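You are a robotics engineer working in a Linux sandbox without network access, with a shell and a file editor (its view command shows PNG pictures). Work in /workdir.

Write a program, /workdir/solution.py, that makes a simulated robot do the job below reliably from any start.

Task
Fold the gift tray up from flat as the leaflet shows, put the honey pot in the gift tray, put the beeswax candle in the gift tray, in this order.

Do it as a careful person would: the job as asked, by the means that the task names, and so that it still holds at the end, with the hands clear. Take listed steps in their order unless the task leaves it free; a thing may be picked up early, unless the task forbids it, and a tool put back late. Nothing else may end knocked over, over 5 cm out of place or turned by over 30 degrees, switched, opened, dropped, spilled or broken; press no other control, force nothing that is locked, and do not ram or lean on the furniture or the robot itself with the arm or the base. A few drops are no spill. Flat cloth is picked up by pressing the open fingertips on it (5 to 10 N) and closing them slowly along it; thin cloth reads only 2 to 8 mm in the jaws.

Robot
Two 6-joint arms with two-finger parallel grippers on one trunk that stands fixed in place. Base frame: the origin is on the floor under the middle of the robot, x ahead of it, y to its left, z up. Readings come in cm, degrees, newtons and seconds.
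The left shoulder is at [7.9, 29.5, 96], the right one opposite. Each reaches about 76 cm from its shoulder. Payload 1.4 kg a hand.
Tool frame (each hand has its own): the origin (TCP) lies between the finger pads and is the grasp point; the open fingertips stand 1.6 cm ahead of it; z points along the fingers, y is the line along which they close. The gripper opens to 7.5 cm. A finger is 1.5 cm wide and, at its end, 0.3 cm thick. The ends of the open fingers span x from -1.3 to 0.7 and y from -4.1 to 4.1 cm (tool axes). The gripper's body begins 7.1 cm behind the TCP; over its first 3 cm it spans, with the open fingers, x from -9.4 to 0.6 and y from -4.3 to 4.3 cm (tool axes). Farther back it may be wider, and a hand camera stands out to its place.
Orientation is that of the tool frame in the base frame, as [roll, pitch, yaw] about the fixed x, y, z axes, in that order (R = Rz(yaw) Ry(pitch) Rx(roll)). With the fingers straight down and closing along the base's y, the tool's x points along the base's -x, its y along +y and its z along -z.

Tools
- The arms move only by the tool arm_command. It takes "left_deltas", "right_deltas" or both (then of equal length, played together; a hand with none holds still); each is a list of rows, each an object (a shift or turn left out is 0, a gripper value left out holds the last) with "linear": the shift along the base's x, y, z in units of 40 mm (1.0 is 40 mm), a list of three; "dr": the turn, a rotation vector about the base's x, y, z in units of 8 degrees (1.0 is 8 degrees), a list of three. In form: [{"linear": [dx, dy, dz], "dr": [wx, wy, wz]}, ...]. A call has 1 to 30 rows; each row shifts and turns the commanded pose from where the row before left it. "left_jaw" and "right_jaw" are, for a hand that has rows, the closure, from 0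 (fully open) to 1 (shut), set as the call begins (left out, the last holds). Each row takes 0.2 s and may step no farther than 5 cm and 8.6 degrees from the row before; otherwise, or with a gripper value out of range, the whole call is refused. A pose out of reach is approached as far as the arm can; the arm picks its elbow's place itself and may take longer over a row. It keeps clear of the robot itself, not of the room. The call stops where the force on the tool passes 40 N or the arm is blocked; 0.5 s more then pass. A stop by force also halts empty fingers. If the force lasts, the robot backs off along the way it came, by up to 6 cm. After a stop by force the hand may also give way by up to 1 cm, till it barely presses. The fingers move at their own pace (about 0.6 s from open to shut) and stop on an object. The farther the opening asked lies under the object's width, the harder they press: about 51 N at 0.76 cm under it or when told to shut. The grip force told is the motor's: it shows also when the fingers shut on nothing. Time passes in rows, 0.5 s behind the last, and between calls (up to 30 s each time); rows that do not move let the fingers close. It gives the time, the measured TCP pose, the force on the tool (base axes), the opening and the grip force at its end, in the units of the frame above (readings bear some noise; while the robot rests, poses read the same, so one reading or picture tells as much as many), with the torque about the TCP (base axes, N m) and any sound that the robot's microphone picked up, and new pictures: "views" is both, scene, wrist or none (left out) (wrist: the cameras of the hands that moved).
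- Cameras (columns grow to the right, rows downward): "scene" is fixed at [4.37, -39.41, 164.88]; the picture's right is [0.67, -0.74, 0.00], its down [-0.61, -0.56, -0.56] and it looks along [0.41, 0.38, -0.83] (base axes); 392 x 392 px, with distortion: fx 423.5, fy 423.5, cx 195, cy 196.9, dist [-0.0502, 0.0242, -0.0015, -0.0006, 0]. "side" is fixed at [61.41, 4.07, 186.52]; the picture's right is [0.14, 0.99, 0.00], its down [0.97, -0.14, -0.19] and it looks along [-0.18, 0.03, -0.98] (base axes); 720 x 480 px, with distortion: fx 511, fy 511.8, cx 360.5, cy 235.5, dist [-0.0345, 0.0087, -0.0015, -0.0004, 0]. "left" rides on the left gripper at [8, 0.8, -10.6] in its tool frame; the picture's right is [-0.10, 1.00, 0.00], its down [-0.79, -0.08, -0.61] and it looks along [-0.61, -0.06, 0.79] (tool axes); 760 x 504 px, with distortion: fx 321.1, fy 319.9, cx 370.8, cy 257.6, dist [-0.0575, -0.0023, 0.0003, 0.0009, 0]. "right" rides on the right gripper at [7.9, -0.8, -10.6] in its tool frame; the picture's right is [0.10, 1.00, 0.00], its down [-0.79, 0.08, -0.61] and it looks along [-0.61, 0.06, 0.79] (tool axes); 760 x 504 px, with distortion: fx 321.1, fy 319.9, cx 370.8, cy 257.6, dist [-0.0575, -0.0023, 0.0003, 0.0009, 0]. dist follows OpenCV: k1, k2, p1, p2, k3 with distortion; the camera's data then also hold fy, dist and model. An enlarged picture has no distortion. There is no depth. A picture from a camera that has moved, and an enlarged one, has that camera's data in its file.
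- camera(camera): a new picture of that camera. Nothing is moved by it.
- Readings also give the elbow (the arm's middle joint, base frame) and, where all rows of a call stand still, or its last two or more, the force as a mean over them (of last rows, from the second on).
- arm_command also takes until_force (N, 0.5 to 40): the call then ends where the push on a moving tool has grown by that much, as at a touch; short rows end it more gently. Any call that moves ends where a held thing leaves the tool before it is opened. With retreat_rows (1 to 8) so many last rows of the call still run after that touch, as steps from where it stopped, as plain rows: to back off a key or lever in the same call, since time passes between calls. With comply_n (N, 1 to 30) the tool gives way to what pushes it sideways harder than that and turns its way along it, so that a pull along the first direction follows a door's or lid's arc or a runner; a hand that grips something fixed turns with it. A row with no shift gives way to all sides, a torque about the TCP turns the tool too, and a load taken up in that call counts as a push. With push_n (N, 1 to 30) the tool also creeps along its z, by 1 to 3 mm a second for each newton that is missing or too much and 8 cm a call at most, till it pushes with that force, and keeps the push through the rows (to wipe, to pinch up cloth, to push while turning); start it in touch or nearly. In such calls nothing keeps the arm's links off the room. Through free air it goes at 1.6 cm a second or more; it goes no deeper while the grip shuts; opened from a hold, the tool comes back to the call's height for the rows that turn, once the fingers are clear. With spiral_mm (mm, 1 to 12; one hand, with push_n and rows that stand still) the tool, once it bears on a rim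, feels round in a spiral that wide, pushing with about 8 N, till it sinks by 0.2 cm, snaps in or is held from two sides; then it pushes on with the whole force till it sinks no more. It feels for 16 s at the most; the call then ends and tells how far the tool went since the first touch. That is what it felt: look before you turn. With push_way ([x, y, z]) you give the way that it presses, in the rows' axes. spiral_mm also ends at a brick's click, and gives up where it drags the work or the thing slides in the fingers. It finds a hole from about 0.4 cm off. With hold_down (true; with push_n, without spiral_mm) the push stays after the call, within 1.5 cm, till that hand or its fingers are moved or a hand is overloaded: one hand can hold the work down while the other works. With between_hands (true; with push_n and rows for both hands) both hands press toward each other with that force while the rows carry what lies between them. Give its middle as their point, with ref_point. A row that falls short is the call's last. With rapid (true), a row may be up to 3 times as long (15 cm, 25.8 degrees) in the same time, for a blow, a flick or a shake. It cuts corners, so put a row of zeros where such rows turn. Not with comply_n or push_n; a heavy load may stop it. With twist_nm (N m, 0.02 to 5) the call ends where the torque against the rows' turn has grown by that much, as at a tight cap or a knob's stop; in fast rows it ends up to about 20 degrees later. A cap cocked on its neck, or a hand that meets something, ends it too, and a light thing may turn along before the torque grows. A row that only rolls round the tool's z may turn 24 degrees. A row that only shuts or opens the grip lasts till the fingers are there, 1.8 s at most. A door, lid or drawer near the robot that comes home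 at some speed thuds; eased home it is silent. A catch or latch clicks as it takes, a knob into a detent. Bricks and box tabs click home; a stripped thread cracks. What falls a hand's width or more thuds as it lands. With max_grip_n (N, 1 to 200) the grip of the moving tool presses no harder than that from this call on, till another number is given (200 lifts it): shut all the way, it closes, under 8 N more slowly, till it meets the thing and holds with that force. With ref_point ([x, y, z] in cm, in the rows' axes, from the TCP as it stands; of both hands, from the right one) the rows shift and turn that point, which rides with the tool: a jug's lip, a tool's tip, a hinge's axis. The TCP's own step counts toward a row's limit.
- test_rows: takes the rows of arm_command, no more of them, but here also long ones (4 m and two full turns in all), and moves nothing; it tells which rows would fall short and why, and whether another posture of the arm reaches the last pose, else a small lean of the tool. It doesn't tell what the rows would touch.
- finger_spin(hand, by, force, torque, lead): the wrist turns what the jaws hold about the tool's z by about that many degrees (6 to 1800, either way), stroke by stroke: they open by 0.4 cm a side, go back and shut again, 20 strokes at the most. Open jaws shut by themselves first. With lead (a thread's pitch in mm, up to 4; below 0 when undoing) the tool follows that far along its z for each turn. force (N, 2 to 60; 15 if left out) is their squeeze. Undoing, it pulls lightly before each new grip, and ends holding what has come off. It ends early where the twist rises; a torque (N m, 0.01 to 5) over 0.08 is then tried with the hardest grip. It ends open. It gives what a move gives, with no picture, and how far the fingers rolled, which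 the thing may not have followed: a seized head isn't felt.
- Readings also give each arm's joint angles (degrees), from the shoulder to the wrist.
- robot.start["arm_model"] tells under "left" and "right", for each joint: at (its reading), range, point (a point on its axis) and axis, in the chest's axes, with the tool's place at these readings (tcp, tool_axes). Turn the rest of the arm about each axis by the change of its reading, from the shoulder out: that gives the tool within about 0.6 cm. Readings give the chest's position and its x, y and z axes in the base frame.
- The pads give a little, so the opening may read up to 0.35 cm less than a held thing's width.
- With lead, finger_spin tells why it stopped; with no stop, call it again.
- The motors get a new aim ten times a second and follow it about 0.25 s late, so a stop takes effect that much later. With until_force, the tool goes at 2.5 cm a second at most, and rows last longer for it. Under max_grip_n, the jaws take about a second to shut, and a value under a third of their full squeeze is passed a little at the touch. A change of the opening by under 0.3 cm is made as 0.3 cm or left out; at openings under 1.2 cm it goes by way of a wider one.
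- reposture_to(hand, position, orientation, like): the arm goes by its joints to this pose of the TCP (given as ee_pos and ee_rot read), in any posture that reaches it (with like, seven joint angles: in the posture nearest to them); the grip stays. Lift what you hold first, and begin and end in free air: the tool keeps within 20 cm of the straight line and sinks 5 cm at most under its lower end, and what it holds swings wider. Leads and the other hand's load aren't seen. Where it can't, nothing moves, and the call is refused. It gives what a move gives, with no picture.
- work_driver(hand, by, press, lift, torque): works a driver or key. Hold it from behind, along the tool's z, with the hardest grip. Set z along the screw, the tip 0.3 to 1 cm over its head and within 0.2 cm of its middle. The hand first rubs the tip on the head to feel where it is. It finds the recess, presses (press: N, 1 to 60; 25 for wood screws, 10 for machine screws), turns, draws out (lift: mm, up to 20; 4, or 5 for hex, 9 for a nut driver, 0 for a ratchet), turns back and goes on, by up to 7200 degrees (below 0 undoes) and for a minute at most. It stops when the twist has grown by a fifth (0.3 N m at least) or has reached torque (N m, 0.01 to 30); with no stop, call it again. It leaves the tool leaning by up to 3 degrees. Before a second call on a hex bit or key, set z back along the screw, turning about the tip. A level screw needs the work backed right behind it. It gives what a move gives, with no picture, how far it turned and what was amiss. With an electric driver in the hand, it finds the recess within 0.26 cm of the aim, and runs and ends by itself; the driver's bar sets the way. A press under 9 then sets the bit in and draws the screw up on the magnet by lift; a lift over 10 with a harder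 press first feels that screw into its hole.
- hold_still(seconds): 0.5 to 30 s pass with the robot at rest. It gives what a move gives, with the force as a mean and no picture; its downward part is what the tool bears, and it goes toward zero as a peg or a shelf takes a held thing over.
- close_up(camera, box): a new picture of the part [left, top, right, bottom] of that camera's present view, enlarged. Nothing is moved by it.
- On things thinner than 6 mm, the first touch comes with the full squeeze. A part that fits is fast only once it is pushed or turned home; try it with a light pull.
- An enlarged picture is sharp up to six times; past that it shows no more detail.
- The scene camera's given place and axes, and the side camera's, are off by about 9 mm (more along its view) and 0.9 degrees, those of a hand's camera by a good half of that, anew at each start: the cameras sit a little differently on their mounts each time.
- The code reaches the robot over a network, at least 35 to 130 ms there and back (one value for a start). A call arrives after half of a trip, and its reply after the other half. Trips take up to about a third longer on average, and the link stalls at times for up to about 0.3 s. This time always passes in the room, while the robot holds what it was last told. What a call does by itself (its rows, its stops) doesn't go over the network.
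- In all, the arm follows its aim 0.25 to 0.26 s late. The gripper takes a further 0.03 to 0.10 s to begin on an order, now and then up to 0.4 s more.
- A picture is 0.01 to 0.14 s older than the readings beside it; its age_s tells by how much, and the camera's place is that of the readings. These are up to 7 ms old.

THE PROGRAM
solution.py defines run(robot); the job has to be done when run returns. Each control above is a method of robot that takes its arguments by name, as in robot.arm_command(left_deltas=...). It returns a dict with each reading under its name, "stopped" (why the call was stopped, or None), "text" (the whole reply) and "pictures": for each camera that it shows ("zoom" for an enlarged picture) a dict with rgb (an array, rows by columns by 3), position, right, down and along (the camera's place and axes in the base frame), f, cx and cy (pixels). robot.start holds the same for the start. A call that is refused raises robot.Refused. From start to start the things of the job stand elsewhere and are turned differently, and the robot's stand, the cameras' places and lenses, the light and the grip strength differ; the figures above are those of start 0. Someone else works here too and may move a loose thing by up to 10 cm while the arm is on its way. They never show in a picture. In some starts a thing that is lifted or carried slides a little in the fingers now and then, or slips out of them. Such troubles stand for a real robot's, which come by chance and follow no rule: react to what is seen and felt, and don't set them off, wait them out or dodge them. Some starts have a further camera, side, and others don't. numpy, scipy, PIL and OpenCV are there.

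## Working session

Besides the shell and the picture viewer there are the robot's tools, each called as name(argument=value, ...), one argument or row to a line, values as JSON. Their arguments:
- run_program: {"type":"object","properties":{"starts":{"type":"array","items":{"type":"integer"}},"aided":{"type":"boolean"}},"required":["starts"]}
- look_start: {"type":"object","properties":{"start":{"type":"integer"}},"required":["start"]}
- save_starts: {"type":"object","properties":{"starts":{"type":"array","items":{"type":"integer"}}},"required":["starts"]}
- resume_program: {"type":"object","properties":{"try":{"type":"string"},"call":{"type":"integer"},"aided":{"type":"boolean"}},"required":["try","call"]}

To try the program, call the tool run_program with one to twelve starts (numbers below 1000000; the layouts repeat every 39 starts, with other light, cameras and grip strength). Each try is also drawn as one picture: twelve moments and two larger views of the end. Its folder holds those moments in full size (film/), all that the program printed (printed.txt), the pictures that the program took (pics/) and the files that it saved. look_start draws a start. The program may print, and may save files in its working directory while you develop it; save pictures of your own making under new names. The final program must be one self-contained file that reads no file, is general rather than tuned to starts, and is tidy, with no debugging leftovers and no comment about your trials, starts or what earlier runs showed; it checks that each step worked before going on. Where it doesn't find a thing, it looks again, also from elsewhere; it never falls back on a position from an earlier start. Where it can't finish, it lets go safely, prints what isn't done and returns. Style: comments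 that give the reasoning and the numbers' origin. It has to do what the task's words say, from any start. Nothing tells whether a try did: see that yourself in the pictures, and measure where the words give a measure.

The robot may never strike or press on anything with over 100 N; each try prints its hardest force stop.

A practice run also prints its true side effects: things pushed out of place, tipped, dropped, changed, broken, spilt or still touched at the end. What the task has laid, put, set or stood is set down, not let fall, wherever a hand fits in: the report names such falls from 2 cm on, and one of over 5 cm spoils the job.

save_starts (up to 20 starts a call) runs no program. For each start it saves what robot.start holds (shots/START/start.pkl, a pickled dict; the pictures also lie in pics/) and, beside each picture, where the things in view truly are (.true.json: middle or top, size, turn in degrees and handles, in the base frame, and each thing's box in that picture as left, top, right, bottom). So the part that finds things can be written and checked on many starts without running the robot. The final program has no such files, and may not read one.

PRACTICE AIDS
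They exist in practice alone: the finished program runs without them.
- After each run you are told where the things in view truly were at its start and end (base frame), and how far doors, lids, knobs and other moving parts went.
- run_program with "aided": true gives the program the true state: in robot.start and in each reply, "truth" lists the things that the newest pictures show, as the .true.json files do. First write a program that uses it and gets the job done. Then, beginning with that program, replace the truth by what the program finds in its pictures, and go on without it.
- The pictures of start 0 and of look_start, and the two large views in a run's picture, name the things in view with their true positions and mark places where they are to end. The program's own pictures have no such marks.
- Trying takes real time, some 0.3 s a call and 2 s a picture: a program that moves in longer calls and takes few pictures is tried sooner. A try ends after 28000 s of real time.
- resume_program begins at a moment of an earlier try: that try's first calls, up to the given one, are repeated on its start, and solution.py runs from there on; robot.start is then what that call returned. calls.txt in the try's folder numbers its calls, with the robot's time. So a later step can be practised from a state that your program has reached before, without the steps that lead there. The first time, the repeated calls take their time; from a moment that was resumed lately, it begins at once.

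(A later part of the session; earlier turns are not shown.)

run_program(
  starts=[38,6,13,28,29,41,55,61],
  aided=true,
)

```text
start 38: the program ran to its end; ended at 732 s after 412 calls; force stops 1, the hardest at 40 N; side effects: none; picture: runs/064_start38/film.png
truly, at the start (base frame, cm): gift tray middle [49.0, -2.9, 74.1], turned 36.0 degrees; honey pot middle [49.6, 32.8, 77.2], turned -90.0 degrees; gift tray inside top [48.8, -2.6, 74.3], turned 36.0 degrees; beeswax candle middle [51.7, -35.2, 76.7], turned -99.0 degrees; gift tray left back ear middle [35.4, -2.8, 74.1], turned to 0.0 degrees (shut 90.0, open 0.0); gift tray back wall middle [44.1, 3.8, 74.1], turned to -0.0 degrees (shut 90.0, open 0.0); gift tray right back ear middle [53.0, 10.2, 74.1], turned to -0.0 degrees (shut 90.0, open 0.0); gift tray left outer wall middle [39.8, -9.7, 74.1], turned to 0.0 degrees (shut 90.0, open 0.0); gift tray left wall top middle [37.4, -11.5, 74.1], turned to -0.0 degrees (shut 90.0, open 0.0); gift tray left inner wall middle [35.0, -13.2, 74.1], turned to -0.0 degrees (shut 90.0, open 0.0); gift tray right outer wall middle [58.3, 4.0, 74.1], turned to 0.0 degrees (shut 90.0, open 0.0); gift tray right wall top middle [60.7, 5.7, 74.1], turned to -0.0 degrees (shut 90.0, open 0.0); gift tray left front ear middle [45.1, -16.0, 74.1], turned to -0.0 degrees (shut 90.0, open 0.0); gift tray front wall middle [54.0, -9.6, 74.1], turned to -0.0 degrees (shut 90.0, open 0.0); gift tray right inner wall middle [63.0, 7.5, 74.1], turned to -0.0 degrees (shut 90.0, open 0.0); gift tray right front ear middle [62.7, -2.9, 74.1], turned to -0.0 degrees (shut 90.0, open 0.0)
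truly, at the end (base frame, cm): gift tray middle [36.6, -0.6, 74.1], turned 88.0 degrees; honey pot middle [36.9, 2.4, 77.5], turned -170.0 degrees; gift tray inside top [36.2, -0.6, 74.3], turned 88.0 degrees; beeswax candle middle [36.5, -4.2, 77.0], turned -80.0 degrees; gift tray left wall top middle [36.3, -9.1, 79.5], turned to 86.1 degrees (shut 90.0, open 0.0); gift tray right wall top middle [36.9, 7.9, 79.5], turned to 87.1 degrees (shut 90.0, open 0.0); gift tray left outer wall middle [36.3, -9.4, 76.8], turned to 89.5 degrees (shut 90.0, open 0.0); gift tray left inner wall middle [36.3, -8.7, 76.9], turned to 93.1 degrees (shut 90.0, open 0.0); gift tray right outer wall middle [36.9, 8.3, 76.8], turned to 89.5 degrees (shut 90.0, open 0.0); gift tray left back ear middle [33.1, -9.0, 76.7], turned to 89.5 degrees (shut 90.0, open 0.0); gift tray right inner wall middle [36.9, 7.6, 76.9], turned to 92.1 degrees (shut 90.0, open 0.0); gift tray right back ear middle [33.7, 8.1, 76.7], turned to 89.5 degrees (shut 90.0, open 0.0); gift tray left front ear middle [39.5, -9.2, 76.7], turned to 89.5 degrees (shut 90.0, open 0.0); gift tray right front ear middle [40.1, 7.8, 76.7], turned to 89.5 degrees (shut 90.0, open 0.0); gift tray back wall middle [30.9, -0.4, 76.8], turned to 89.4 degrees (shut 90.0, open 0.0); gift tray front wall middle [42.3, -0.8, 76.8], turned to 89.7 degrees (shut 90.0, open 0.0)
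truly, parts that move: gift tray left back ear turns from 90 (shut) to 0 (open) degrees: 0 at the start, -69.2 to 155.8 on the way, 89.5 at the end; gift tray back wall turns from 90 (shut) to 0 (open) degrees: -0 at the start, -0 to 158.1 on the way, 89.4 at the end; gift tray right back ear turns from 90 (shut) to 0 (open) degrees: -0 at the start, -69.2 to 156.3 on the way, 89.5 at the end; gift tray left outer wall turns from 90 (shut) to 0 (open) degrees: 0 at the start, -4.1 to 90.6 on the way, 89.5 at the end; gift tray left wall top turns from 90 (shut) to 0 (open) degrees: -0 at the start, -0 to 99.9 on the way, 86.1 at the end; gift tray left inner wall turns from 90 (shut) to 0 (open) degrees: -0 at the start, -0 to 111.7 on the way, 93.1 at the end; gift tray right outer wall turns from 90 (shut) to 0 (open) degrees: 0 at the start, 0 to 90.5 on the way, 89.5 at the end; gift tray right wall top turns from 90 (shut) to 0 (open) degrees: -0 at the start, -0 to 99.9 on the way, 87.1 at the end
raise_end: a move ended early (stopped in row 2 (left hand): the force on the tool passed its limit at 40 N (the readings are from after the stop); the commanded pose is now the measured one)
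fold_ear: no posture was found to fold an ear
finished after 20 steps

start 6: the program ran to its end; ended at 752 s after 408 calls; force stops 0; side effects: none; picture: runs/064_start6/film.png
truly, at the start (base frame, cm): gift tray middle [47.1, 6.5, 74.1], turned 60.0 degrees; honey pot middle [59.0, 44.1, 77.2], turned -70.0 degrees; gift tray inside top [46.7, 6.7, 74.3], turned 60.0 degrees; beeswax candle middle [60.8, -13.1, 76.7], turned -94.0 degrees; gift tray left inner wall middle [38.3, -8.6, 74.1], turned to -0.0 degrees (shut 90.0, open 0.0)
truly, at the end (base frame, cm): gift tray middle [40.6, 0.0, 74.1], turned 88.0 degrees; honey pot middle [40.8, 4.0, 77.5], turned -169.0 degrees; gift tray inside top [40.2, 0.1, 74.3], turned 88.0 degrees; beeswax candle middle [40.4, -4.0, 77.0], turned -34.0 degrees; gift tray left wall top middle [40.2, -8.5, 79.5], turned to 87.5 degrees (shut 90.0, open 0.0); gift tray right wall top middle [41.0, 8.6, 79.5], turned to 88.2 degrees (shut 90.0, open 0.0); gift tray left outer wall middle [40.2, -8.8, 76.8], turned to 89.5 degrees (shut 90.0, open 0.0); gift tray left inner wall middle [40.3, -8.1, 76.9], turned to 91.7 degrees (shut 90.0, open 0.0); gift tray left back ear middle [37.0, -8.3, 76.7], turned to 89.5 degrees (shut 90.0, open 0.0); gift tray right outer wall middle [41.0, 8.9, 76.8], turned to 89.5 degrees (shut 90.0, open 0.0); gift tray left front ear middle [43.4, -8.6, 76.7], turned to 89.5 degrees (shut 90.0, open 0.0); gift tray right inner wall middle [41.0, 8.2, 76.9], turned to 91.1 degrees (shut 90.0, open 0.0); gift tray right back ear middle [37.8, 8.7, 76.7], turned to 89.5 degrees (shut 90.0, open 0.0); gift tray right front ear middle [44.2, 8.4, 76.7], turned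 to 89.5 degrees (shut 90.0, open 0.0); gift tray back wall middle [34.9, 0.3, 76.8], turned to 89.4 degrees (shut 90.0, open 0.0); gift tray front wall middle [46.3, -0.2, 76.8], turned to 89.4 degrees (shut 90.0, open 0.0)
truly, parts that move: gift tray left inner wall turns from 90 (shut) to 0 (open) degrees: -0 at the start, -0 to 106.8 on the way, 91.7 at the end; gift tray right back ear turns from 90 (shut) to 0 (open) degrees: -0 at the start, -31.9 to 154.9 on the way, 89.5 at the end; gift tray back wall turns from 90 (shut) to 0 (open) degrees: -0 at the start, -0 to 147.8 on the way, 89.4 at the end; gift tray right wall top turns from 90 (shut) to 0 (open) degrees: -0 at the start, -0 to 99.6 on the way, 88.2 at the end; gift tray right outer wall turns from 90 (shut) to 0 (open) degrees: 0 at the start, 0 to 90.5 on the way, 89.5 at the end; gift tray right inner wall turns from 90 (shut) to 0 (open) degrees: -0 at the start, -0 to 110.4 on the way, 91.1 at the end; gift tray left wall top turns from 90 (shut) to 0 (open) degrees: -0 at the start, -0 to 99.8 on the way, 87.5 at the end; gift tray left front ear turns from 90 (shut) to 0 (open) degrees: -0 at the start, -26.2 to 154.8 on the way, 89.5 at the end
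finished after 20 steps

start 13: the program ran to its end; ended at 738 s after 415 calls; force stops 0; side effects: none; picture: runs/064_start13/film.png
truly, at the start (base frame, cm): gift tray middle [43.5, 12.1, 74.1], turned 35.0 degrees; honey pot middle [54.7, 48.1, 77.2], turned -122.0 degrees; gift tray inside top [43.3, 12.4, 74.3], turned 35.0 degrees; beeswax candle middle [48.7, -15.1, 76.7], turned -82.0 degrees; gift tray back wall middle [38.8, 18.9, 74.1], turned to -0.0 degrees (shut 90.0, open 0.0); gift tray left back ear middle [29.9, 12.6, 74.1], turned to 0.0 degrees (shut 90.0, open 0.0); gift tray right back ear middle [47.8, 25.1, 74.1], turned to -0.0 degrees (shut 90.0, open 0.0); gift tray left outer wall middle [34.1, 5.5, 74.1], turned to 0.0 degrees (shut 90.0, open 0.0); gift tray left wall top middle [31.6, 3.8, 74.1], turned to -0.0 degrees (shut 90.0, open 0.0); gift tray right outer wall middle [53.0, 18.7, 74.1], turned to 0.0 degrees (shut 90.0, open 0.0); gift tray left inner wall middle [29.2, 2.2, 74.1], turned to -0.0 degrees (shut 90.0, open 0.0); gift tray right wall top middle [55.4, 20.4, 74.1], turned to -0.0 degrees (shut 90.0, open 0.0); gift tray front wall middle [48.3, 5.3, 74.1], turned to -0.0 degrees (shut 90.0, open 0.0); gift tray left front ear middle [39.2, -0.9, 74.1], turned to -0.0 degrees (shut 90.0, open 0.0); gift tray right inner wall middle [57.8, 22.1, 74.1], turned to -0.0 degrees (shut 90.0, open 0.0); gift tray right front ear middle [57.2, 11.7, 74.1], turned to -0.0 degrees (shut 90.0, open 0.0)
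truly, at the end (base frame, cm): gift tray middle [36.2, 3.3, 74.1], turned -90.0 degrees; honey pot middle [36.4, 7.6, 77.5], turned 139.0 degrees; gift tray inside top [36.6, 3.2, 74.3], turned -90.0 degrees; beeswax candle middle [36.5, 0.2, 77.0], turned -82.0 degrees; gift tray right wall top middle [36.2, -5.3, 79.5], turned to 87.6 degrees (shut 90.0, open 0.0); gift tray left wall top middle [36.3, 11.8, 79.5], turned to 87.8 degrees (shut 90.0, open 0.0); gift tray right outer wall middle [36.2, -5.6, 76.8], turned to 89.5 degrees (shut 90.0, open 0.0); gift tray right inner wall middle [36.2, -4.9, 76.9], turned to 91.6 degrees (shut 90.0, open 0.0); gift tray left outer wall middle [36.3, 12.1, 76.8], turned to 89.5 degrees (shut 90.0, open 0.0); gift tray right front ear middle [33.0, -5.2, 76.7], turned to 89.5 degrees (shut 90.0, open 0.0); gift tray left inner wall middle [36.3, 11.4, 76.9], turned to 91.4 degrees (shut 90.0, open 0.0); gift tray left front ear middle [33.1, 11.8, 76.7], turned to 89.5 degrees (shut 90.0, open 0.0); gift tray right back ear middle [39.4, -5.3, 76.7], turned to 89.5 degrees (shut 90.0, open 0.0); gift tray left back ear middle [39.5, 11.7, 76.7], turned to 89.5 degrees (shut 90.0, open 0.0); gift tray front wall middle [30.6, 3.3, 76.8], turned to 89.4 degrees (shut 90.0, open 0.0); gift tray back wall middle [41.9, 3.2, 76.8], turned to 89.4 degrees (shut 90.0, open 0.0)
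truly, parts that move: gift tray back wall turns from 90 (shut) to 0 (open) degrees: -0 at the start, -0 to 158.8 on the way, 89.4 at the end; gift tray left back ear turns from 90 (shut) to 0 (open) degrees: 0 at the start, -71.1 to 154.9 on the way, 89.5 at the end; gift tray right back ear turns from 90 (shut) to 0 (open) degrees: -0 at the start, -71.1 to 156 on the way, 89.5 at the end; gift tray left outer wall turns from 90 (shut) to 0 (open) degrees: 0 at the start, -4.2 to 90.6 on the way, 89.5 at the end; gift tray left wall top turns from 90 (shut) to 0 (open) degrees: -0 at the start, -0 to 99.9 on the way, 87.8 at the end; gift tray right outer wall turns from 90 (shut) to 0 (open) degrees: 0 at the start, 0 to 90.6 on the way, 89.5 at the end; gift tray left inner wall turns from 90 (shut) to 0 (open) degrees: -0 at the start, -0 to 111.6 on the way, 91.4 at the end; gift tray right wall top turns from 90 (shut) to 0 (open) degrees: -0 at the start, -0 to 99.8 on the way, 87.6 at the end
finished after 20 steps

start 28: the program ran to its end; ended at 808 s after 433 calls; force stops 1, the hardest at 40 N; side effects: none; picture: runs/064_start28/film.png
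truly, at the start (base frame, cm): gift tray middle [49.1, 13.7, 74.1], turned -140.0 degrees; honey pot middle [59.0, 43.9, 77.2], turned -73.0 degrees; gift tray inside top [49.4, 13.4, 74.3], turned -140.0 degrees; beeswax candle middle [54.0, -13.3, 76.7], turned -117.0 degrees
truly, at the end (base frame, cm): gift tray middle [40.2, 3.7, 74.1], turned -92.0 degrees; honey pot middle [40.5, 7.4, 77.5], turned -173.0 degrees; gift tray inside top [40.6, 3.7, 74.3], turned -92.0 degrees; beeswax candle middle [40.3, 0.2, 77.0], turned -77.0 degrees; gift tray right wall top middle [40.0, -4.8, 79.5], turned to 87.5 degrees (shut 90.0, open 0.0); gift tray left wall top middle [40.5, 12.2, 79.5], turned to 88.3 degrees (shut 90.0, open 0.0); gift tray right outer wall middle [40.0, -5.2, 76.8], turned to 89.5 degrees (shut 90.0, open 0.0); gift tray left outer wall middle [40.5, 12.5, 76.8], turned to 89.5 degrees (shut 90.0, open 0.0); gift tray right inner wall middle [40.0, -4.5, 76.9], turned to 91.7 degrees (shut 90.0, open 0.0); gift tray left inner wall middle [40.4, 11.8, 76.9], turned to 90.9 degrees (shut 90.0, open 0.0); gift tray right front ear middle [36.8, -4.7, 76.7], turned to 89.5 degrees (shut 90.0, open 0.0); gift tray left front ear middle [37.3, 12.3, 76.7], turned to 89.5 degrees (shut 90.0, open 0.0); gift tray right back ear middle [43.2, -4.9, 76.7], turned to 89.5 degrees (shut 90.0, open 0.0); gift tray left back ear middle [43.7, 12.1, 76.7], turned to 89.5 degrees (shut 90.0, open 0.0); gift tray front wall middle [34.6, 3.8, 76.8], turned to 89.4 degrees (shut 90.0, open 0.0); gift tray back wall middle [45.9, 3.5, 76.8], turned to 89.4 degrees (shut 90.0, open 0.0)
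truly, parts that move: gift tray front wall turns from 90 (shut) to 0 (open) degrees: -0 at the start, -0 to 147.1 on the way, 89.4 at the end; gift tray right front ear turns from 90 (shut) to 0 (open) degrees: -0 at the start, -28.7 to 156.5 on the way, 89.5 at the end; gift tray left front ear turns from 90 (shut) to 0 (open) degrees: -0 at the start, -28.7 to 156.1 on the way, 89.5 at the end; gift tray right outer wall turns from 90 (shut) to 0 (open) degrees: 0 at the start, -4.2 to 90.5 on the way, 89.5 at the end; gift tray left outer wall turns from 90 (shut) to 0 (open) degrees: 0 at the start, 0 to 90.6 on the way, 89.5 at the end; gift tray right wall top turns from 90 (shut) to 0 (open) degrees: -0 at the start, -0.1 to 99.9 on the way, 87.5 at the end; gift tray left wall top turns from 90 (shut) to 0 (open) degrees: -0 at the start, -0 to 99.7 on the way, 88.3 at the end; gift tray right inner wall turns from 90 (shut) to 0 (open) degrees: -0 at the start, -0 to 110.9 on the way, 91.7 at the end
set_wall: a move ended early (stopped in row 15 (right hand): the arm was blocked (hand on something outside); the commanded pose is now the measured one)
raise_end: a move ended early (stopped in row 2 (right hand): the force on the tool passed its limit at 40 N (the readings are from after the stop); the commanded pose is now the measured one)
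finished after 21 steps

start 29: the program ran to its end; ended at 821 s after 463 calls; force stops 0; side effects: none; picture: runs/064_start29/film.png
truly, at the start (base frame, cm): gift tray middle [52.3, 7.9, 74.1], turned -62.0 degrees; honey pot middle [54.6, 38.7, 77.2], turned -115.0 degrees; gift tray inside top [52.7, 8.1, 74.3], turned -62.0 degrees; beeswax candle middle [59.5, -22.4, 76.7], turned -92.0 degrees; gift tray left inner wall middle [44.3, 23.4, 74.1], turned to -0.0 degrees (shut 90.0, open 0.0); gift tray left wall top middle [45.6, 20.8, 74.1], turned to -0.0 degrees (shut 90.0, open 0.0)
truly, at the end (base frame, cm): gift tray middle [40.1, 0.8, 74.1], turned 88.0 degrees; honey pot middle [40.3, 4.6, 77.5], turned 145.0 degrees; gift tray inside top [39.7, 0.9, 74.3], turned 88.0 degrees; beeswax candle middle [39.9, -3.1, 77.0], turned -53.0 degrees; gift tray left wall top middle [39.8, -7.7, 79.4], turned to 91.3 degrees (shut 90.0, open 0.0); gift tray right wall top middle [40.4, 9.4, 79.5], turned to 88.7 degrees (shut 90.0, open 0.0); gift tray left outer wall middle [39.8, -8.0, 76.8], turned to 89.5 degrees (shut 90.0, open 0.0); gift tray right outer wall middle [40.4, 9.7, 76.8], turned to 89.5 degrees (shut 90.0, open 0.0); gift tray left inner wall middle [39.8, -7.3, 76.8], turned to 87.9 degrees (shut 90.0, open 0.0); gift tray right inner wall middle [40.4, 9.0, 76.9], turned to 90.6 degrees (shut 90.0, open 0.0); gift tray right back ear middle [37.2, 9.5, 76.7], turned to 89.5 degrees (shut 90.0, open 0.0); gift tray left back ear middle [36.6, -7.6, 76.7], turned to 89.5 degrees (shut 90.0, open 0.0); gift tray left front ear middle [43.0, -7.8, 76.7], turned to 89.5 degrees (shut 90.0, open 0.0);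 gift tray right front ear middle [43.6, 9.2, 76.7], turned to 89.5 degrees (shut 90.0, open 0.0); gift tray back wall middle [34.4, 1.0, 76.8], turned to 89.4 degrees (shut 90.0, open 0.0); gift tray front wall middle [45.7, 0.6, 76.8], turned to 89.6 degrees (shut 90.0, open 0.0)
truly, parts that move: gift tray left inner wall turns from 90 (shut) to 0 (open) degrees: -0 at the start, -0 to 101.7 on the way, 87.9 at the end; gift tray left wall top turns from 90 (shut) to 0 (open) degrees: -0 at the start, -0 to 99.9 on the way, 91.3 at the end; gift tray left outer wall turns from 90 (shut) to 0 (open) degrees: 0 at the start, -3.4 to 90.5 on the way, 89.5 at the end; gift tray left front ear turns from 90 (shut) to 0 (open) degrees: -0 at the start, -69.7 to 155.2 on the way, 89.5 at the end; gift tray left back ear turns from 90 (shut) to 0 (open) degrees: 0 at the start, -71.3 to 156.7 on the way, 89.5 at the end; gift tray front wall turns from 90 (shut) to 0 (open) degrees: -0 at the start, -0 to 158.4 on the way, 89.6 at the end; gift tray right front ear turns from 90 (shut) to 0 (open) degrees: -0 at the start, -69.7 to 155.5 on the way, 89.5 at the end; gift tray back wall turns from 90 (shut) to 0 (open) degrees: -0 at the start, -0 to 158.7 on the way, 89.4 at the end
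first_wall: the wall's edge was not seen
finished after 23 steps

start 41: the program ran to its end; ended at 884 s after 519 calls; force stops 0; side effects: none; picture: runs/064_start41/film.png
truly, at the start (base frame, cm): gift tray middle [33.9, 6.9, 74.1], turned -105.0 degrees; honey pot middle [45.4, 44.2, 77.2], turned -106.0 degrees; gift tray inside top [34.3, 6.8, 74.3], turned -105.0 degrees; beeswax candle middle [41.1, -25.5, 76.7], turned -105.0 degrees; gift tray right wall top middle [30.2, -7.1, 74.1], turned to -0.0 degrees (shut 90.0, open 0.0); gift tray right inner wall middle [29.5, -9.9, 74.1], turned to -0.0 degrees (shut 90.0, open 0.0); gift tray right outer wall middle [31.0, -4.2, 74.1], turned to 0.0 degrees (shut 90.0, open 0.0); gift tray right front ear middle [23.2, -1.6, 74.1], turned to -0.0 degrees (shut 90.0, open 0.0); gift tray right back ear middle [39.0, -5.8, 74.1], turned to -0.0 degrees (shut 90.0, open 0.0); gift tray front wall middle [25.9, 9.1, 74.1], turned to -0.0 degrees (shut 90.0, open 0.0); gift tray back wall middle [42.0, 4.8, 74.1], turned to -0.0 degrees (shut 90.0, open 0.0); gift tray left inner wall middle [38.4, 23.8, 74.1], turned to -0.0 degrees (shut 90.0, open 0.0); gift tray left front ear middle [28.9, 19.6, 74.1], turned to -0.0 degrees (shut 90.0, open 0.0); gift tray left outer wall middle [36.9, 18.0, 74.1], turned to 0.0 degrees (shut 90.0, open 0.0); gift tray left wall top middle [37.7, 20.9, 74.1], turned to -0.0 degrees (shut 90.0, open 0.0); gift tray left back ear middle [44.7, 15.4, 74.1], turned to 0.0 degrees (shut 90.0, open 0.0)
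truly, at the end (base frame, cm): gift tray middle [39.2, 1.2, 74.1], turned -92.0 degrees; honey pot middle [39.4, 4.2, 77.5], turned 153.0 degrees; gift tray inside top [39.6, 1.2, 74.3], turned -92.0 degrees; beeswax candle middle [39.1, -2.3, 77.0], turned -105.0 degrees; gift tray right wall top middle [38.9, -7.3, 79.4], turned to 89.2 degrees (shut 90.0, open 0.0); gift tray left wall top middle [39.5, 9.8, 79.5], turned to 86.7 degrees (shut 90.0, open 0.0); gift tray right outer wall middle [38.9, -7.6, 76.8], turned to 89.5 degrees (shut 90.0, open 0.0); gift tray left outer wall middle [39.5, 10.1, 76.8], turned to 89.5 degrees (shut 90.0, open 0.0); gift tray right inner wall middle [38.9, -6.9, 76.8], turned to 90.0 degrees (shut 90.0, open 0.0); gift tray left inner wall middle [39.5, 9.4, 76.9], turned to 92.5 degrees (shut 90.0, open 0.0); gift tray left front ear middle [36.3, 9.9, 76.7], turned to 89.5 degrees (shut 90.0, open 0.0); gift tray right front ear middle [35.7, -7.2, 76.7], turned to 89.5 degrees (shut 90.0, open 0.0); gift tray right back ear middle [42.1, -7.4, 76.7], turned to 89.5 degrees (shut 90.0, open 0.0); gift tray left back ear middle [42.7, 9.6, 76.7], turned to 89.5 degrees (shut 90.0, open 0.0); gift tray front wall middle [33.5, 1.4, 76.8], turned to 89.4 degrees (shut 90.0, open 0.0); gift tray back wall middle [44.9, 1.0, 76.8], turned to 89.4 degrees (shut 90.0, open 0.0)
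truly, parts that move: gift tray right wall top turns from 90 (shut) to 0 (open) degrees: -0 at the start, -0.9 to 99.8 on the way, 89.2 at the end; gift tray right inner wall turns from 90 (shut) to 0 (open) degrees: -0 at the start, -0 to 107.3 on the way, 90 at the end; gift tray right outer wall turns from 90 (shut) to 0 (open) degrees: 0 at the start, -4.5 to 90.5 on the way, 89.5 at the end; gift tray right front ear turns from 90 (shut) to 0 (open) degrees: -0 at the start, -68.8 to 155.3 on the way, 89.5 at the end; gift tray right back ear turns from 90 (shut) to 0 (open) degrees: -0 at the start, -73.5 to 155.8 on the way, 89.5 at the end; gift tray front wall turns from 90 (shut) to 0 (open) degrees: -0 at the start, -0.1 to 158 on the way, 89.4 at the end; gift tray back wall turns from 90 (shut) to 0 (open) degrees: -0 at the start, -0 to 159.4 on the way, 89.4 at the end; gift tray left inner wall turns from 90 (shut) to 0 (open) degrees: -0 at the start, -0.1 to 111.6 on the way, 92.5 at the end
first_wall: a move ended early (right hand out of reach, approached as far as the arm can)
first_wall: a move ended early (right hand out of reach, approached as far as the arm can)
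finished after 24 steps

start 55: the program ran to its end; ended at 763 s after 441 calls; force stops 0; side effects: none; picture: runs/064_start55/film.png
truly, at the start (base frame, cm): gift tray middle [39.2, 3.5, 74.1], turned 82.0 degrees; honey pot middle [43.7, 39.5, 77.2], turned -59.0 degrees; gift tray inside top [38.8, 3.6, 74.3], turned 82.0 degrees; beeswax candle middle [41.6, -22.6, 76.7], turned -75.0 degrees; gift tray left back ear middle [29.5, -6.2, 74.1], turned to 0.0 degrees (shut 90.0, open 0.0); gift tray right back ear middle [32.6, 15.5, 74.1], turned to -0.0 degrees (shut 90.0, open 0.0); gift tray left outer wall middle [37.5, -7.8, 74.1], turned to 0.0 degrees (shut 90.0, open 0.0); gift tray left wall top middle [37.1, -10.8, 74.1], turned to -0.0 degrees (shut 90.0, open 0.0); gift tray right wall top middle [41.2, 17.9, 74.1], turned to -0.0 degrees (shut 90.0, open 0.0); gift tray left inner wall middle [36.7, -13.7, 74.1], turned to -0.0 degrees (shut 90.0, open 0.0); gift tray right outer wall middle [40.8, 14.9, 74.1], turned to 0.0 degrees (shut 90.0, open 0.0); gift tray right inner wall middle [41.6, 20.8, 74.1], turned to -0.0 degrees (shut 90.0, open 0.0); gift tray back wall middle [30.9, 4.7, 74.1], turned to -0.0 degrees (shut 90.0, open 0.0); gift tray left front ear middle [45.7, -8.5, 74.1], turned to -0.0 degrees (shut 90.0, open 0.0); gift tray right front ear middle [48.8, 13.2, 74.1], turned to -0.0 degrees (shut 90.0, open 0.0); gift tray front wall middle [47.4, 2.4, 74.1], turned to -0.0 degrees (shut 90.0, open 0.0)
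truly, at the end (base frame, cm): gift tray middle [35.8, 4.3, 74.1], turned 90.0 degrees; honey pot middle [36.0, 7.8, 77.5], turned -160.0 degrees; gift tray inside top [35.4, 4.3, 74.3], turned 90.0 degrees; beeswax candle middle [35.6, 0.9, 77.0], turned -77.0 degrees; gift tray left wall top middle [35.8, -4.2, 79.5], turned to 88.6 degrees (shut 90.0, open 0.0); gift tray right wall top middle [35.7, 12.9, 79.5], turned to 86.7 degrees (shut 90.0, open 0.0); gift tray left outer wall middle [35.8, -4.5, 76.8], turned to 89.5 degrees (shut 90.0, open 0.0); gift tray right outer wall middle [35.7, 13.2, 76.8], turned to 89.5 degrees (shut 90.0, open 0.0); gift tray left inner wall middle [35.8, -3.8, 76.9], turned to 90.6 degrees (shut 90.0, open 0.0); gift tray right inner wall middle [35.8, 12.5, 76.9], turned to 92.5 degrees (shut 90.0, open 0.0); gift tray left back ear middle [32.6, -4.2, 76.7], turned to 89.5 degrees (shut 90.0, open 0.0); gift tray right back ear middle [32.5, 12.8, 76.7], turned to 89.5 degrees (shut 90.0, open 0.0); gift tray left front ear middle [39.0, -4.2, 76.7], turned to 89.5 degrees (shut 90.0, open 0.0); gift tray back wall middle [30.1, 4.3, 76.8], turned to 89.4 degrees (shut 90.0, open 0.0); gift tray front wall middle [41.4, 4.3, 76.8], turned to 89.7 degrees (shut 90.0, open 0.0); gift tray leaflet middle [70.3, 1.4, 87.3], turned -99.0 degrees
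truly, parts that move: gift tray left back ear turns from 90 (shut) to 0 (open) degrees: 0 at the start, -68.6 to 157.1 on the way, 89.5 at the end; gift tray right back ear turns from 90 (shut) to 0 (open) degrees: -0 at the start, -68.6 to 155.4 on the way, 89.5 at the end; gift tray left outer wall turns from 90 (shut) to 0 (open) degrees: 0 at the start, -3.6 to 90.5 on the way, 89.5 at the end; gift tray left wall top turns from 90 (shut) to 0 (open) degrees: -0 at the start, -0.2 to 99.9 on the way, 88.6 at the end; gift tray right wall top turns from 90 (shut) to 0 (open) degrees: -0 at the start, -0 to 99.9 on the way, 86.7 at the end; gift tray left inner wall turns from 90 (shut) to 0 (open) degrees: -0 at the start, -0 to 108.9 on the way, 90.6 at the end; gift tray right outer wall turns from 90 (shut) to 0 (open) degrees: 0 at the start, 0 to 90.6 on the way, 89.5 at the end; gift tray right inner wall turns from 90 (shut) to 0 (open) degrees: -0 at the start, -0 to 110.7 on the way, 92.5 at the end
finished after 21 steps

start 61: the program ran to its end; ended at 833 s after 479 calls; force stops 1, the hardest at 40 N; side effects: none; picture: runs/064_start61/film.png
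truly, at the start (base frame, cm): gift tray middle [36.8, 7.5, 74.1], turned -69.0 degrees; honey pot middle [43.9, 33.1, 77.2], turned -82.0 degrees; gift tray inside top [37.1, 7.7, 74.3], turned -69.0 degrees; beeswax candle middle [45.3, -28.9, 76.7], turned -82.0 degrees; gift tray right front ear middle [33.1, -5.6, 74.1], turned to -0.0 degrees (shut 90.0, open 0.0); gift tray right outer wall middle [40.9, -3.2, 74.1], turned to 0.0 degrees (shut 90.0, open 0.0); gift tray right wall top middle [42.0, -6.0, 74.1], turned to -0.0 degrees (shut 90.0, open 0.0); gift tray right inner wall middle [43.1, -8.7, 74.1], turned to -0.0 degrees (shut 90.0, open 0.0); gift tray front wall middle [29.0, 4.5, 74.1], turned to -0.0 degrees (shut 90.0, open 0.0); gift tray left outer wall middle [32.6, 18.3, 74.1], turned to 0.0 degrees (shut 90.0, open 0.0); gift tray left front ear middle [25.2, 14.8, 74.1], turned to -0.0 degrees (shut 90.0, open 0.0); gift tray right back ear middle [48.4, 0.3, 74.1], turned to -0.0 degrees (shut 90.0, open 0.0); gift tray left wall top middle [31.5, 21.0, 74.1], turned to -0.0 degrees (shut 90.0, open 0.0); gift tray left inner wall middle [30.5, 23.8, 74.1], turned to -0.0 degrees (shut 90.0, open 0.0); gift tray left back ear middle [40.4, 20.7, 74.1], turned to 0.0 degrees (shut 90.0, open 0.0); gift tray back wall middle [44.5, 10.6, 74.1], turned to -0.0 degrees (shut 90.0, open 0.0)
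truly, at the end (base frame, cm): gift tray middle [36.7, 0.3, 74.1], turned 88.0 degrees; honey pot middle [36.5, 4.3, 77.5], turned -163.0 degrees; gift tray inside top [36.3, 0.3, 74.3], turned 88.0 degrees; beeswax candle middle [36.5, -3.2, 77.0], turned -83.0 degrees; gift tray left wall top middle [36.4, -8.3, 79.5], turned to 87.5 degrees (shut 90.0, open 0.0); gift tray right wall top middle [37.0, 8.8, 79.4], turned to 93.6 degrees (shut 90.0, open 0.0); gift tray left outer wall middle [36.4, -8.6, 76.8], turned to 89.5 degrees (shut 90.0, open 0.0); gift tray right outer wall middle [37.0, 9.1, 76.8], turned to 89.5 degrees (shut 90.0, open 0.0); gift tray left inner wall middle [36.4, -7.9, 76.9], turned to 91.7 degrees (shut 90.0, open 0.0); gift tray right back ear middle [33.8, 8.9, 76.7], turned to 89.5 degrees (shut 90.0, open 0.0); gift tray left back ear middle [33.2, -8.1, 76.7], turned to 89.5 degrees (shut 90.0, open 0.0); gift tray right inner wall middle [37.0, 8.4, 76.8], turned to 85.6 degrees (shut 90.0, open 0.0); gift tray left front ear middle [39.6, -8.4, 76.7], turned to 89.5 degrees (shut 90.0, open 0.0); gift tray right front ear middle [40.2, 8.7, 76.7], turned to 89.5 degrees (shut 90.0, open 0.0); gift tray back wall middle [31.0, 0.4, 76.8], turned to 89.4 degrees (shut 90.0, open 0.0); gift tray front wall middle [42.4, 0.1, 76.8], turned to 89.4 degrees (shut 90.0, open 0.0)
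truly, parts that move: gift tray right front ear turns from 90 (shut) to 0 (open) degrees: -0 at the start, -72.4 to 155.4 on the way, 89.5 at the end; gift tray right outer wall turns from 90 (shut) to 0 (open) degrees: 0 at the start, -0.1 to 90.6 on the way, 89.5 at the end; gift tray right wall top turns from 90 (shut) to 0 (open) degrees: -0 at the start, -0 to 99.7 on the way, 93.6 at the end; gift tray right inner wall turns from 90 (shut) to 0 (open) degrees: -0 at the start, -0 to 104.7 on the way, 85.6 at the end; gift tray front wall turns from 90 (shut) to 0 (open) degrees: -0 at the start, -0 to 159.1 on the way, 89.4 at the end; gift tray left outer wall turns from 90 (shut) to 0 (open) degrees: 0 at the start, -4 to 90.5 on the way, 89.5 at the end; gift tray left front ear turns from 90 (shut) to 0 (open) degrees: -0 at the start, -72.4 to 155.8 on the way, 89.5 at the end; gift tray right back ear turns from 90 (shut) to 0 (open) degrees: -0 at the start, -68.6 to 156.1 on the way, 89.5 at the end
first_wall: a move ended early (stopped in row 10 (left hand): the held thing left the tool; the commanded pose is now the measured one)
roll_end: a move ended early (stopped in row 1 (right hand): the force on the tool passed its limit at 40 N (the readings are from after the stop); the commanded pose is now the measured one)
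finished after 23 steps
```

```bash
cd /workdir; for s in 38 6 13 28 29 41 55 61; do ./sum.sh 064 $s | grep -v "put_in [a-z ]*$\|slide  (\|survey\|_wall.* W6./[0-9]* |\|turn_across\|FINI" | grep -v "fold_ear.*E8[5-9]/[-0-9]*/[-0-9]*/[-0-9]* | " | grep -v "raise_end -\?1  E" | sed -E 's/stopped in row//g; s/\*\*a move ended early.*\*\*//' | cut -c1-130; done
```

```text
## 064_start38
7@119 set_wall 1  W91/61 E-32/-34/1/0 | W92/63 E-36/-36/1/0
8@142 set_wall -1  W91/91 E-33/-34/-38/-39 | W92/92 E-36/-36/-37/-37
11@201 fold_ear -1 1  E84/89/90/-40 | E86/90/90/-37
12@219 fold_ear -1 -1  E84/86/89/88 | E86/80/90/90
13@237 raise_end 1 [stopped= 2 (left hand): the force on the tool]   E87/82/89/87 O33/2/1/0/0/1 | E89/80/89/90 O33/1/1/0/0/0
16@287 roll_end 1 click (37.5,-0.4) y89.6 W89/88 O90/90/90/33/1/2 | W89/90 O90/87/92/33/1/1
17@324 roll_end -1 click (37.5,-0.3) y88.5 W89/89 O89/90/90/89/90/90 | W89/90 O90/87/92/90/86/93
## 064_start6
7@123 set_wall 1  W87/61 E-14/-13/1/0 | W87/63 E-14/-14/1/0
8@146 set_wall -1  W86/84 E-13/-13/-12/-12 | W87/86 E-14/-14/-10/-10
15@273 straighten -1 
16@286 roll_end 1 (left) click (39.8,0.6) y88.1 W88/87 O90/90/90/30/2/3 | W88/88 O89/88/91/31/1/1
17@324 roll_end -1 click (40.1,0.5) y87.8 W89/89 O89/92/92/89/90/90 | W89/89 O90/88/91/90/88/92
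## 064_start13
6@105 set_wall 1  W90/62 E-37/-37/1/0 | W91/63 E-35/-35/1/0
7@128 set_wall -1  W90/91 E-36/-37/-35/-35 | W91/92 E-35/-35/-36/-36
9@169 fold_ear 1 -1  E82/-37/91/-36 | E84/-35/91/-36
10@187 fold_ear 1 1  E91/-37/90/-36 | E93/-35/91/-36
11@205 fold_ear -1 1  E90/90/90/-36 | E93/90/91/-36
12@223 fold_ear -1 -1  E90/90/90/88 | E93/90/91/90
15@273 straighten -1 
16@286 roll_end 1 (left) click (35.3,3.6) y-90.1 W88/89 O90/90/90/31/2/2 | W89/89 O90/88/92/32/1/1
17@332 roll_end -1 (left) click (35.5,3.5) y-90.2 W89/89 O89/90/90/90/90/90 | W89/89 O90/88/92/90/88/91
## 064_start28
7@119 set_wall 1  W87/61 E-13/-12/0/-1 | W87/63 E-12/-12/1/0
8@142 set_wall -1 [stopped= 15 (right hand): the arm was blocked]   W86/80 E-12/-13/-10/-10 | W86/81 E-12/-12/-8/-8
10@181 set_wall -1  W86/91 E-13/-11/-39/-39 | W86/93 E-12/-12/-38/-38
16@293 raise_end -1 [stopped= 2 (right hand): the force on the too]   E89/91/90/88 O32/2/2/32/1/2 | E90/90/89/89 O33/1/0/33/1/1
17@313 roll_end 1 (left) (left) click (41.3,4.1) y89.3 W88/88 O89/90/90/32/1/3 | W88/89 O89/88/91/33/1/1
18@353 roll_end -1 (left) click (41.3,4.2) y89.3 W89/89 O89/92/92/89/90/90 | W89/89 O90/88/91/90/88/92
## 064_start29
3@46 first_wall  **the wall's edge was not seen first_wall:1384 scoop:1326**  W0/1 |
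5@79 first_wall   W1/58 | W1/61
9@156 set_wall -1  W61/89 E0/-1/-35/-36 | W62/91 E1/0/-34/-34
10@179 set_wall 1  W91/89 E-35/-36/-35/-36 | W92/91 E-37/-37/-34/-34
14@258 fold_ear -1 -1  E80/90/89/87 | E73/91/90/90
15@276 fold_ear 1 1  E90/90/89/88 | E92/91/90/90
18@326 roll_end 1 click (41.2,0.3) y87.9 W89/88 O89/90/90/31/1/2 | W89/90 O90/89/90/32/1/1
19@374 roll_end -1 click (41.3,0.3) y87.8 W89/89 O89/88/88/90/90/90 | W89/90 O90/89/91/90/91/88
## 064_start41
4@64 first_wall  [right hand out of reach, approached as far as the arm can=r]   |
5@95 first_wall  [right hand out of reach, approached as far as the arm can=r]   |
10@207 set_wall 1  W90/62 E-32/-32/1/0 | W91/64 E-34/-34/1/1
11@230 set_wall -1  W90/84 E-32/-32/-11/-11 | W91/85 E-34/-34/-9/-9
12@253 set_wall -1  W90/92 E-32/-32/-39/-40 | W91/94 E-34/-34/-39/-39
20@397 roll_end 1 click (38.6,2.0) y89.1 W89/88 O90/90/90/30/2/2 | W88/88 O89/87/92/30/1/1
21@433 roll_end -1 (left) click (38.7,1.9) y89.0 W89/89 O89/92/92/90/90/90 | W89/89 O90/87/92/90/89/90
## 064_start55
8@141 set_wall 1  W91/62 E-34/-33/1/0 | W92/64 E-36/-36/1/1
9@164 set_wall -1  W91/91 E-33/-33/-39/-39 | W92/92 E-36/-36/-37/-37
12@223 fold_ear -1 1  E82/90/89/-39 | E74/91/90/-37
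17@309 roll_end 1 (left) (left) click (36.7,3.9) y89.7 W88/88 O90/90/90/31/1/2 | W88/90 O90/88/92/32/1/1
18@356 roll_end -1 (left) click (36.7,4.0) y89.7 W89/89 O89/90/90/90/90/90 | W89/90 O90/87/92/90/89/91
## 064_start61
3@50 first_wall  (left)   W1/2 | W0/1
5@89 first_wall   W0/62 | W1/64
9@162 set_wall 1  W90/61 E-30/-31/0/0 | W91/62 E-33/-33/0/0
10@185 set_wall -1  W90/91 E-30/-31/-38/-39 | W91/92 E-33/-33/-37/-37
13@244 fold_ear -1 1  E82/89/89/-39 | E73/90/90/-37
18@330 roll_end 1 [stopped= 1 (right hand): the force on the too]  (37.8,0.2) y88.5 W88/88 O90/70/110/31/1/2 | W89/89 O90/78/100/3
19@362 roll_end 1 click (37.9,0.2) y88.4 W88/88 O90/90/90/31/2/2 | W89/89 O90/94/86/31/1/1
20@396 roll_end -1 (left) click (37.9,0.4) y88.3 W89/89 O89/90/90/89/90/90 | W89/89 O90/94/86/90/88/92
```

```bash
cd /workdir && st(){ sed -n "/=== step $2 /,/=== step $(($2+1)) /p" runs/064_start$1/out.txt | grep -v "fit\|notice\|review" | cut -c1-${3:-125}; }; st 55 12; st 29 14 | grep "choose\|press\|unpin";  st 13 9 | grep "choose\|press\|unpin"; st 38 13 | head -12; st 28 16 | head -12
```

```text
=== step 12 call 223 t361
>>> fold_ear [-1, 1]
   choose fold an ear 1122 best 2.0 took 2.0 [] r cam179 tilt13 way179 l cam180 tilt35 way-90
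225 t367 pin:1502 r 29.6,-7.0,7.0 off -0.4,-0.2,-0.4 1° gap 4.96
225 t367 pin:1502 l 38.8,15.4,8.0 off -0.3,0.1,-0.5 1° gap 0.0
228 t369 press:898 l 38.8,15.5,1.3 off -0.0,0.0,-0.2 0° gap 0.0
229 t373 press:903 l 38.8,15.4,0.5 off -0.1,0.2,-0.3 1° gap 0.0 F [  0.   0. -11.]
231 t376 fold_ear:1568 r 32.7,-8.2,2.6 off -0.4,-0.2,-0.2 1° gap 4.96
232 t378 fold_ear:1569 r 32.7,-8.2,2.6 off -0.5,-0.3,-0.2 1° gap 0.2
233 t383 swing:1270 r 32.9,-0.4,2.4 off -0.6,-0.1,0.3 2° gap 0.2
235 t391 swing:1270 r 35.5,-4.0,2.5 off -0.6,-0.3,0.0 2° gap 0.2
236 t393 let_go:1287 r 35.5,-4.0,2.5 off -0.1,0.1,-0.2 1° gap 3.03
237 t394 let_go:1288 r 36.6,-4.0,6.8 off -0.0,0.2,-0.8 1° gap 3.03
238 t395 unpin:1512 l 38.7,15.5,7.7 off 0.1,-0.1,-0.2 0° gap 0.0
<<< (36.5,4.0,-0.0) y89.0 W90/88 E82/90/89/-39 O0/1/0/0/0/1 | T (35.4,4.2,0.0) y89.0 W91/89 E74/91/90/-37 O0/1/0/0/0/0 edge 1
=== step 13 call 241 t398
   choose fold an ear 702 best 0.9 took 0.9 [] r cam-179 tilt28 way1 l cam175 tilt35 way-120
263 t453 press:898 l 42.3,11.1,1.5 off -0.1,0.0,0.1 0° gap 0.0
264 t457 press:903 l 42.5,11.0,0.7 off 0.1,0.1,-0.2 1° gap 0.0 F [  0.   0. -11.]
273 t480 unpin:1512 l 42.6,11.2,8.0 off -0.2,0.1,-0.3 1° gap 0.0
   choose fold an ear 1102 best 0.8 took 0.8 [] r cam179 tilt1 way179 l cam180 tilt28 way-90
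174 t295 press:898 l 37.3,15.2,1.3 off -0.2,0.0,-0.0 1° gap 0.0
175 t300 press:903 l 37.5,15.2,0.5 off 0.1,0.3,-0.4 1° gap 0.0 F [  0.   0. -11.]
184 t322 unpin:1512 l 37.7,15.4,7.6 off 0.2,-0.0,-0.3 0° gap 0.0
=== step 13 call 237 t427
>>> raise_end [1]
   test left  (row 4: the arm would meet the other arm; short by 0.7 cm and 3.0 degr
   choose rock the tray 144 best 1.6 took 1.6 [('wall', 1)] l cam88 tilt57 way-95 r cam165 tilt23 way65
240 t434 begin_alone:1179 l 31.2,-0.7,6.9 off -0.2,-0.2,0.1 0° gap 2.99
240 t434 begin_alone:1179 r 36.0,-20.6,29.6 off -0.1,0.1,-0.0 0° gap 3.03
243 t437 take:1392 l 31.3,-0.1,2.5 off -0.2,-0.0,0.3 0° gap 2.99
244 t438 take:1393 l 31.3,-0.1,2.5 off -0.1,-0.2,0.2 0° gap 0.2
245 t439 swing:1270 l 31.5,-0.3,2.6 off 0.2,-0.1,0.2 1° gap 0.2
246 t442 raise_end:1611 l 31.6,7.3,9.3 off 0.4,0.2,0.0 1° gap 0.2
248 t450 raise_end:1613 l 31.5,-0.3,2.6 off 0.4,-0.7,0.3 2° gap 0.2
   !! 249 ['stopped=stopped in row 2 (left hand): the force on the tool passed its limit at 40 N (the readings are from after
=== step 16 call 293 t543
>>> raise_end [-1]
   choose rock the tray 144 best 1.6 took 1.6 [('wall', 1)] r cam-89 tilt57 way95 l cam-165 tilt21 way-63
295 t549 begin_alone:1179 r 34.9,2.0,6.9 off -0.1,-0.1,-0.2 1° gap 3.01
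295 t549 begin_alone:1179 l 39.9,24.8,29.6 off 0.2,-0.0,0.0 0° gap 3.01
298 t552 take:1392 r 35.1,1.3,2.5 off -0.2,0.0,0.2 0° gap 3.01
299 t553 take:1393 r 35.1,1.3,2.5 off -0.0,0.1,0.1 0° gap 0.21
300 t555 swing:1270 r 35.3,1.4,2.5 off 0.2,-0.1,0.3 1° gap 0.21
301 t558 raise_end:1611 r 35.3,-4.3,6.4 off 0.4,-0.5,0.2 2° gap 0.21
303 t565 raise_end:1613 r 35.3,1.4,2.5 off 0.5,0.7,0.2 2° gap 0.21
   !! 304 ['stopped=stopped in row 2 (right hand): the force on the tool passed its limit at 40 N (the readings are from afte
304 t566 swing:1270 r 35.6,1.4,2.9 off 0.0,0.0,0.0 0° gap 0.21
```

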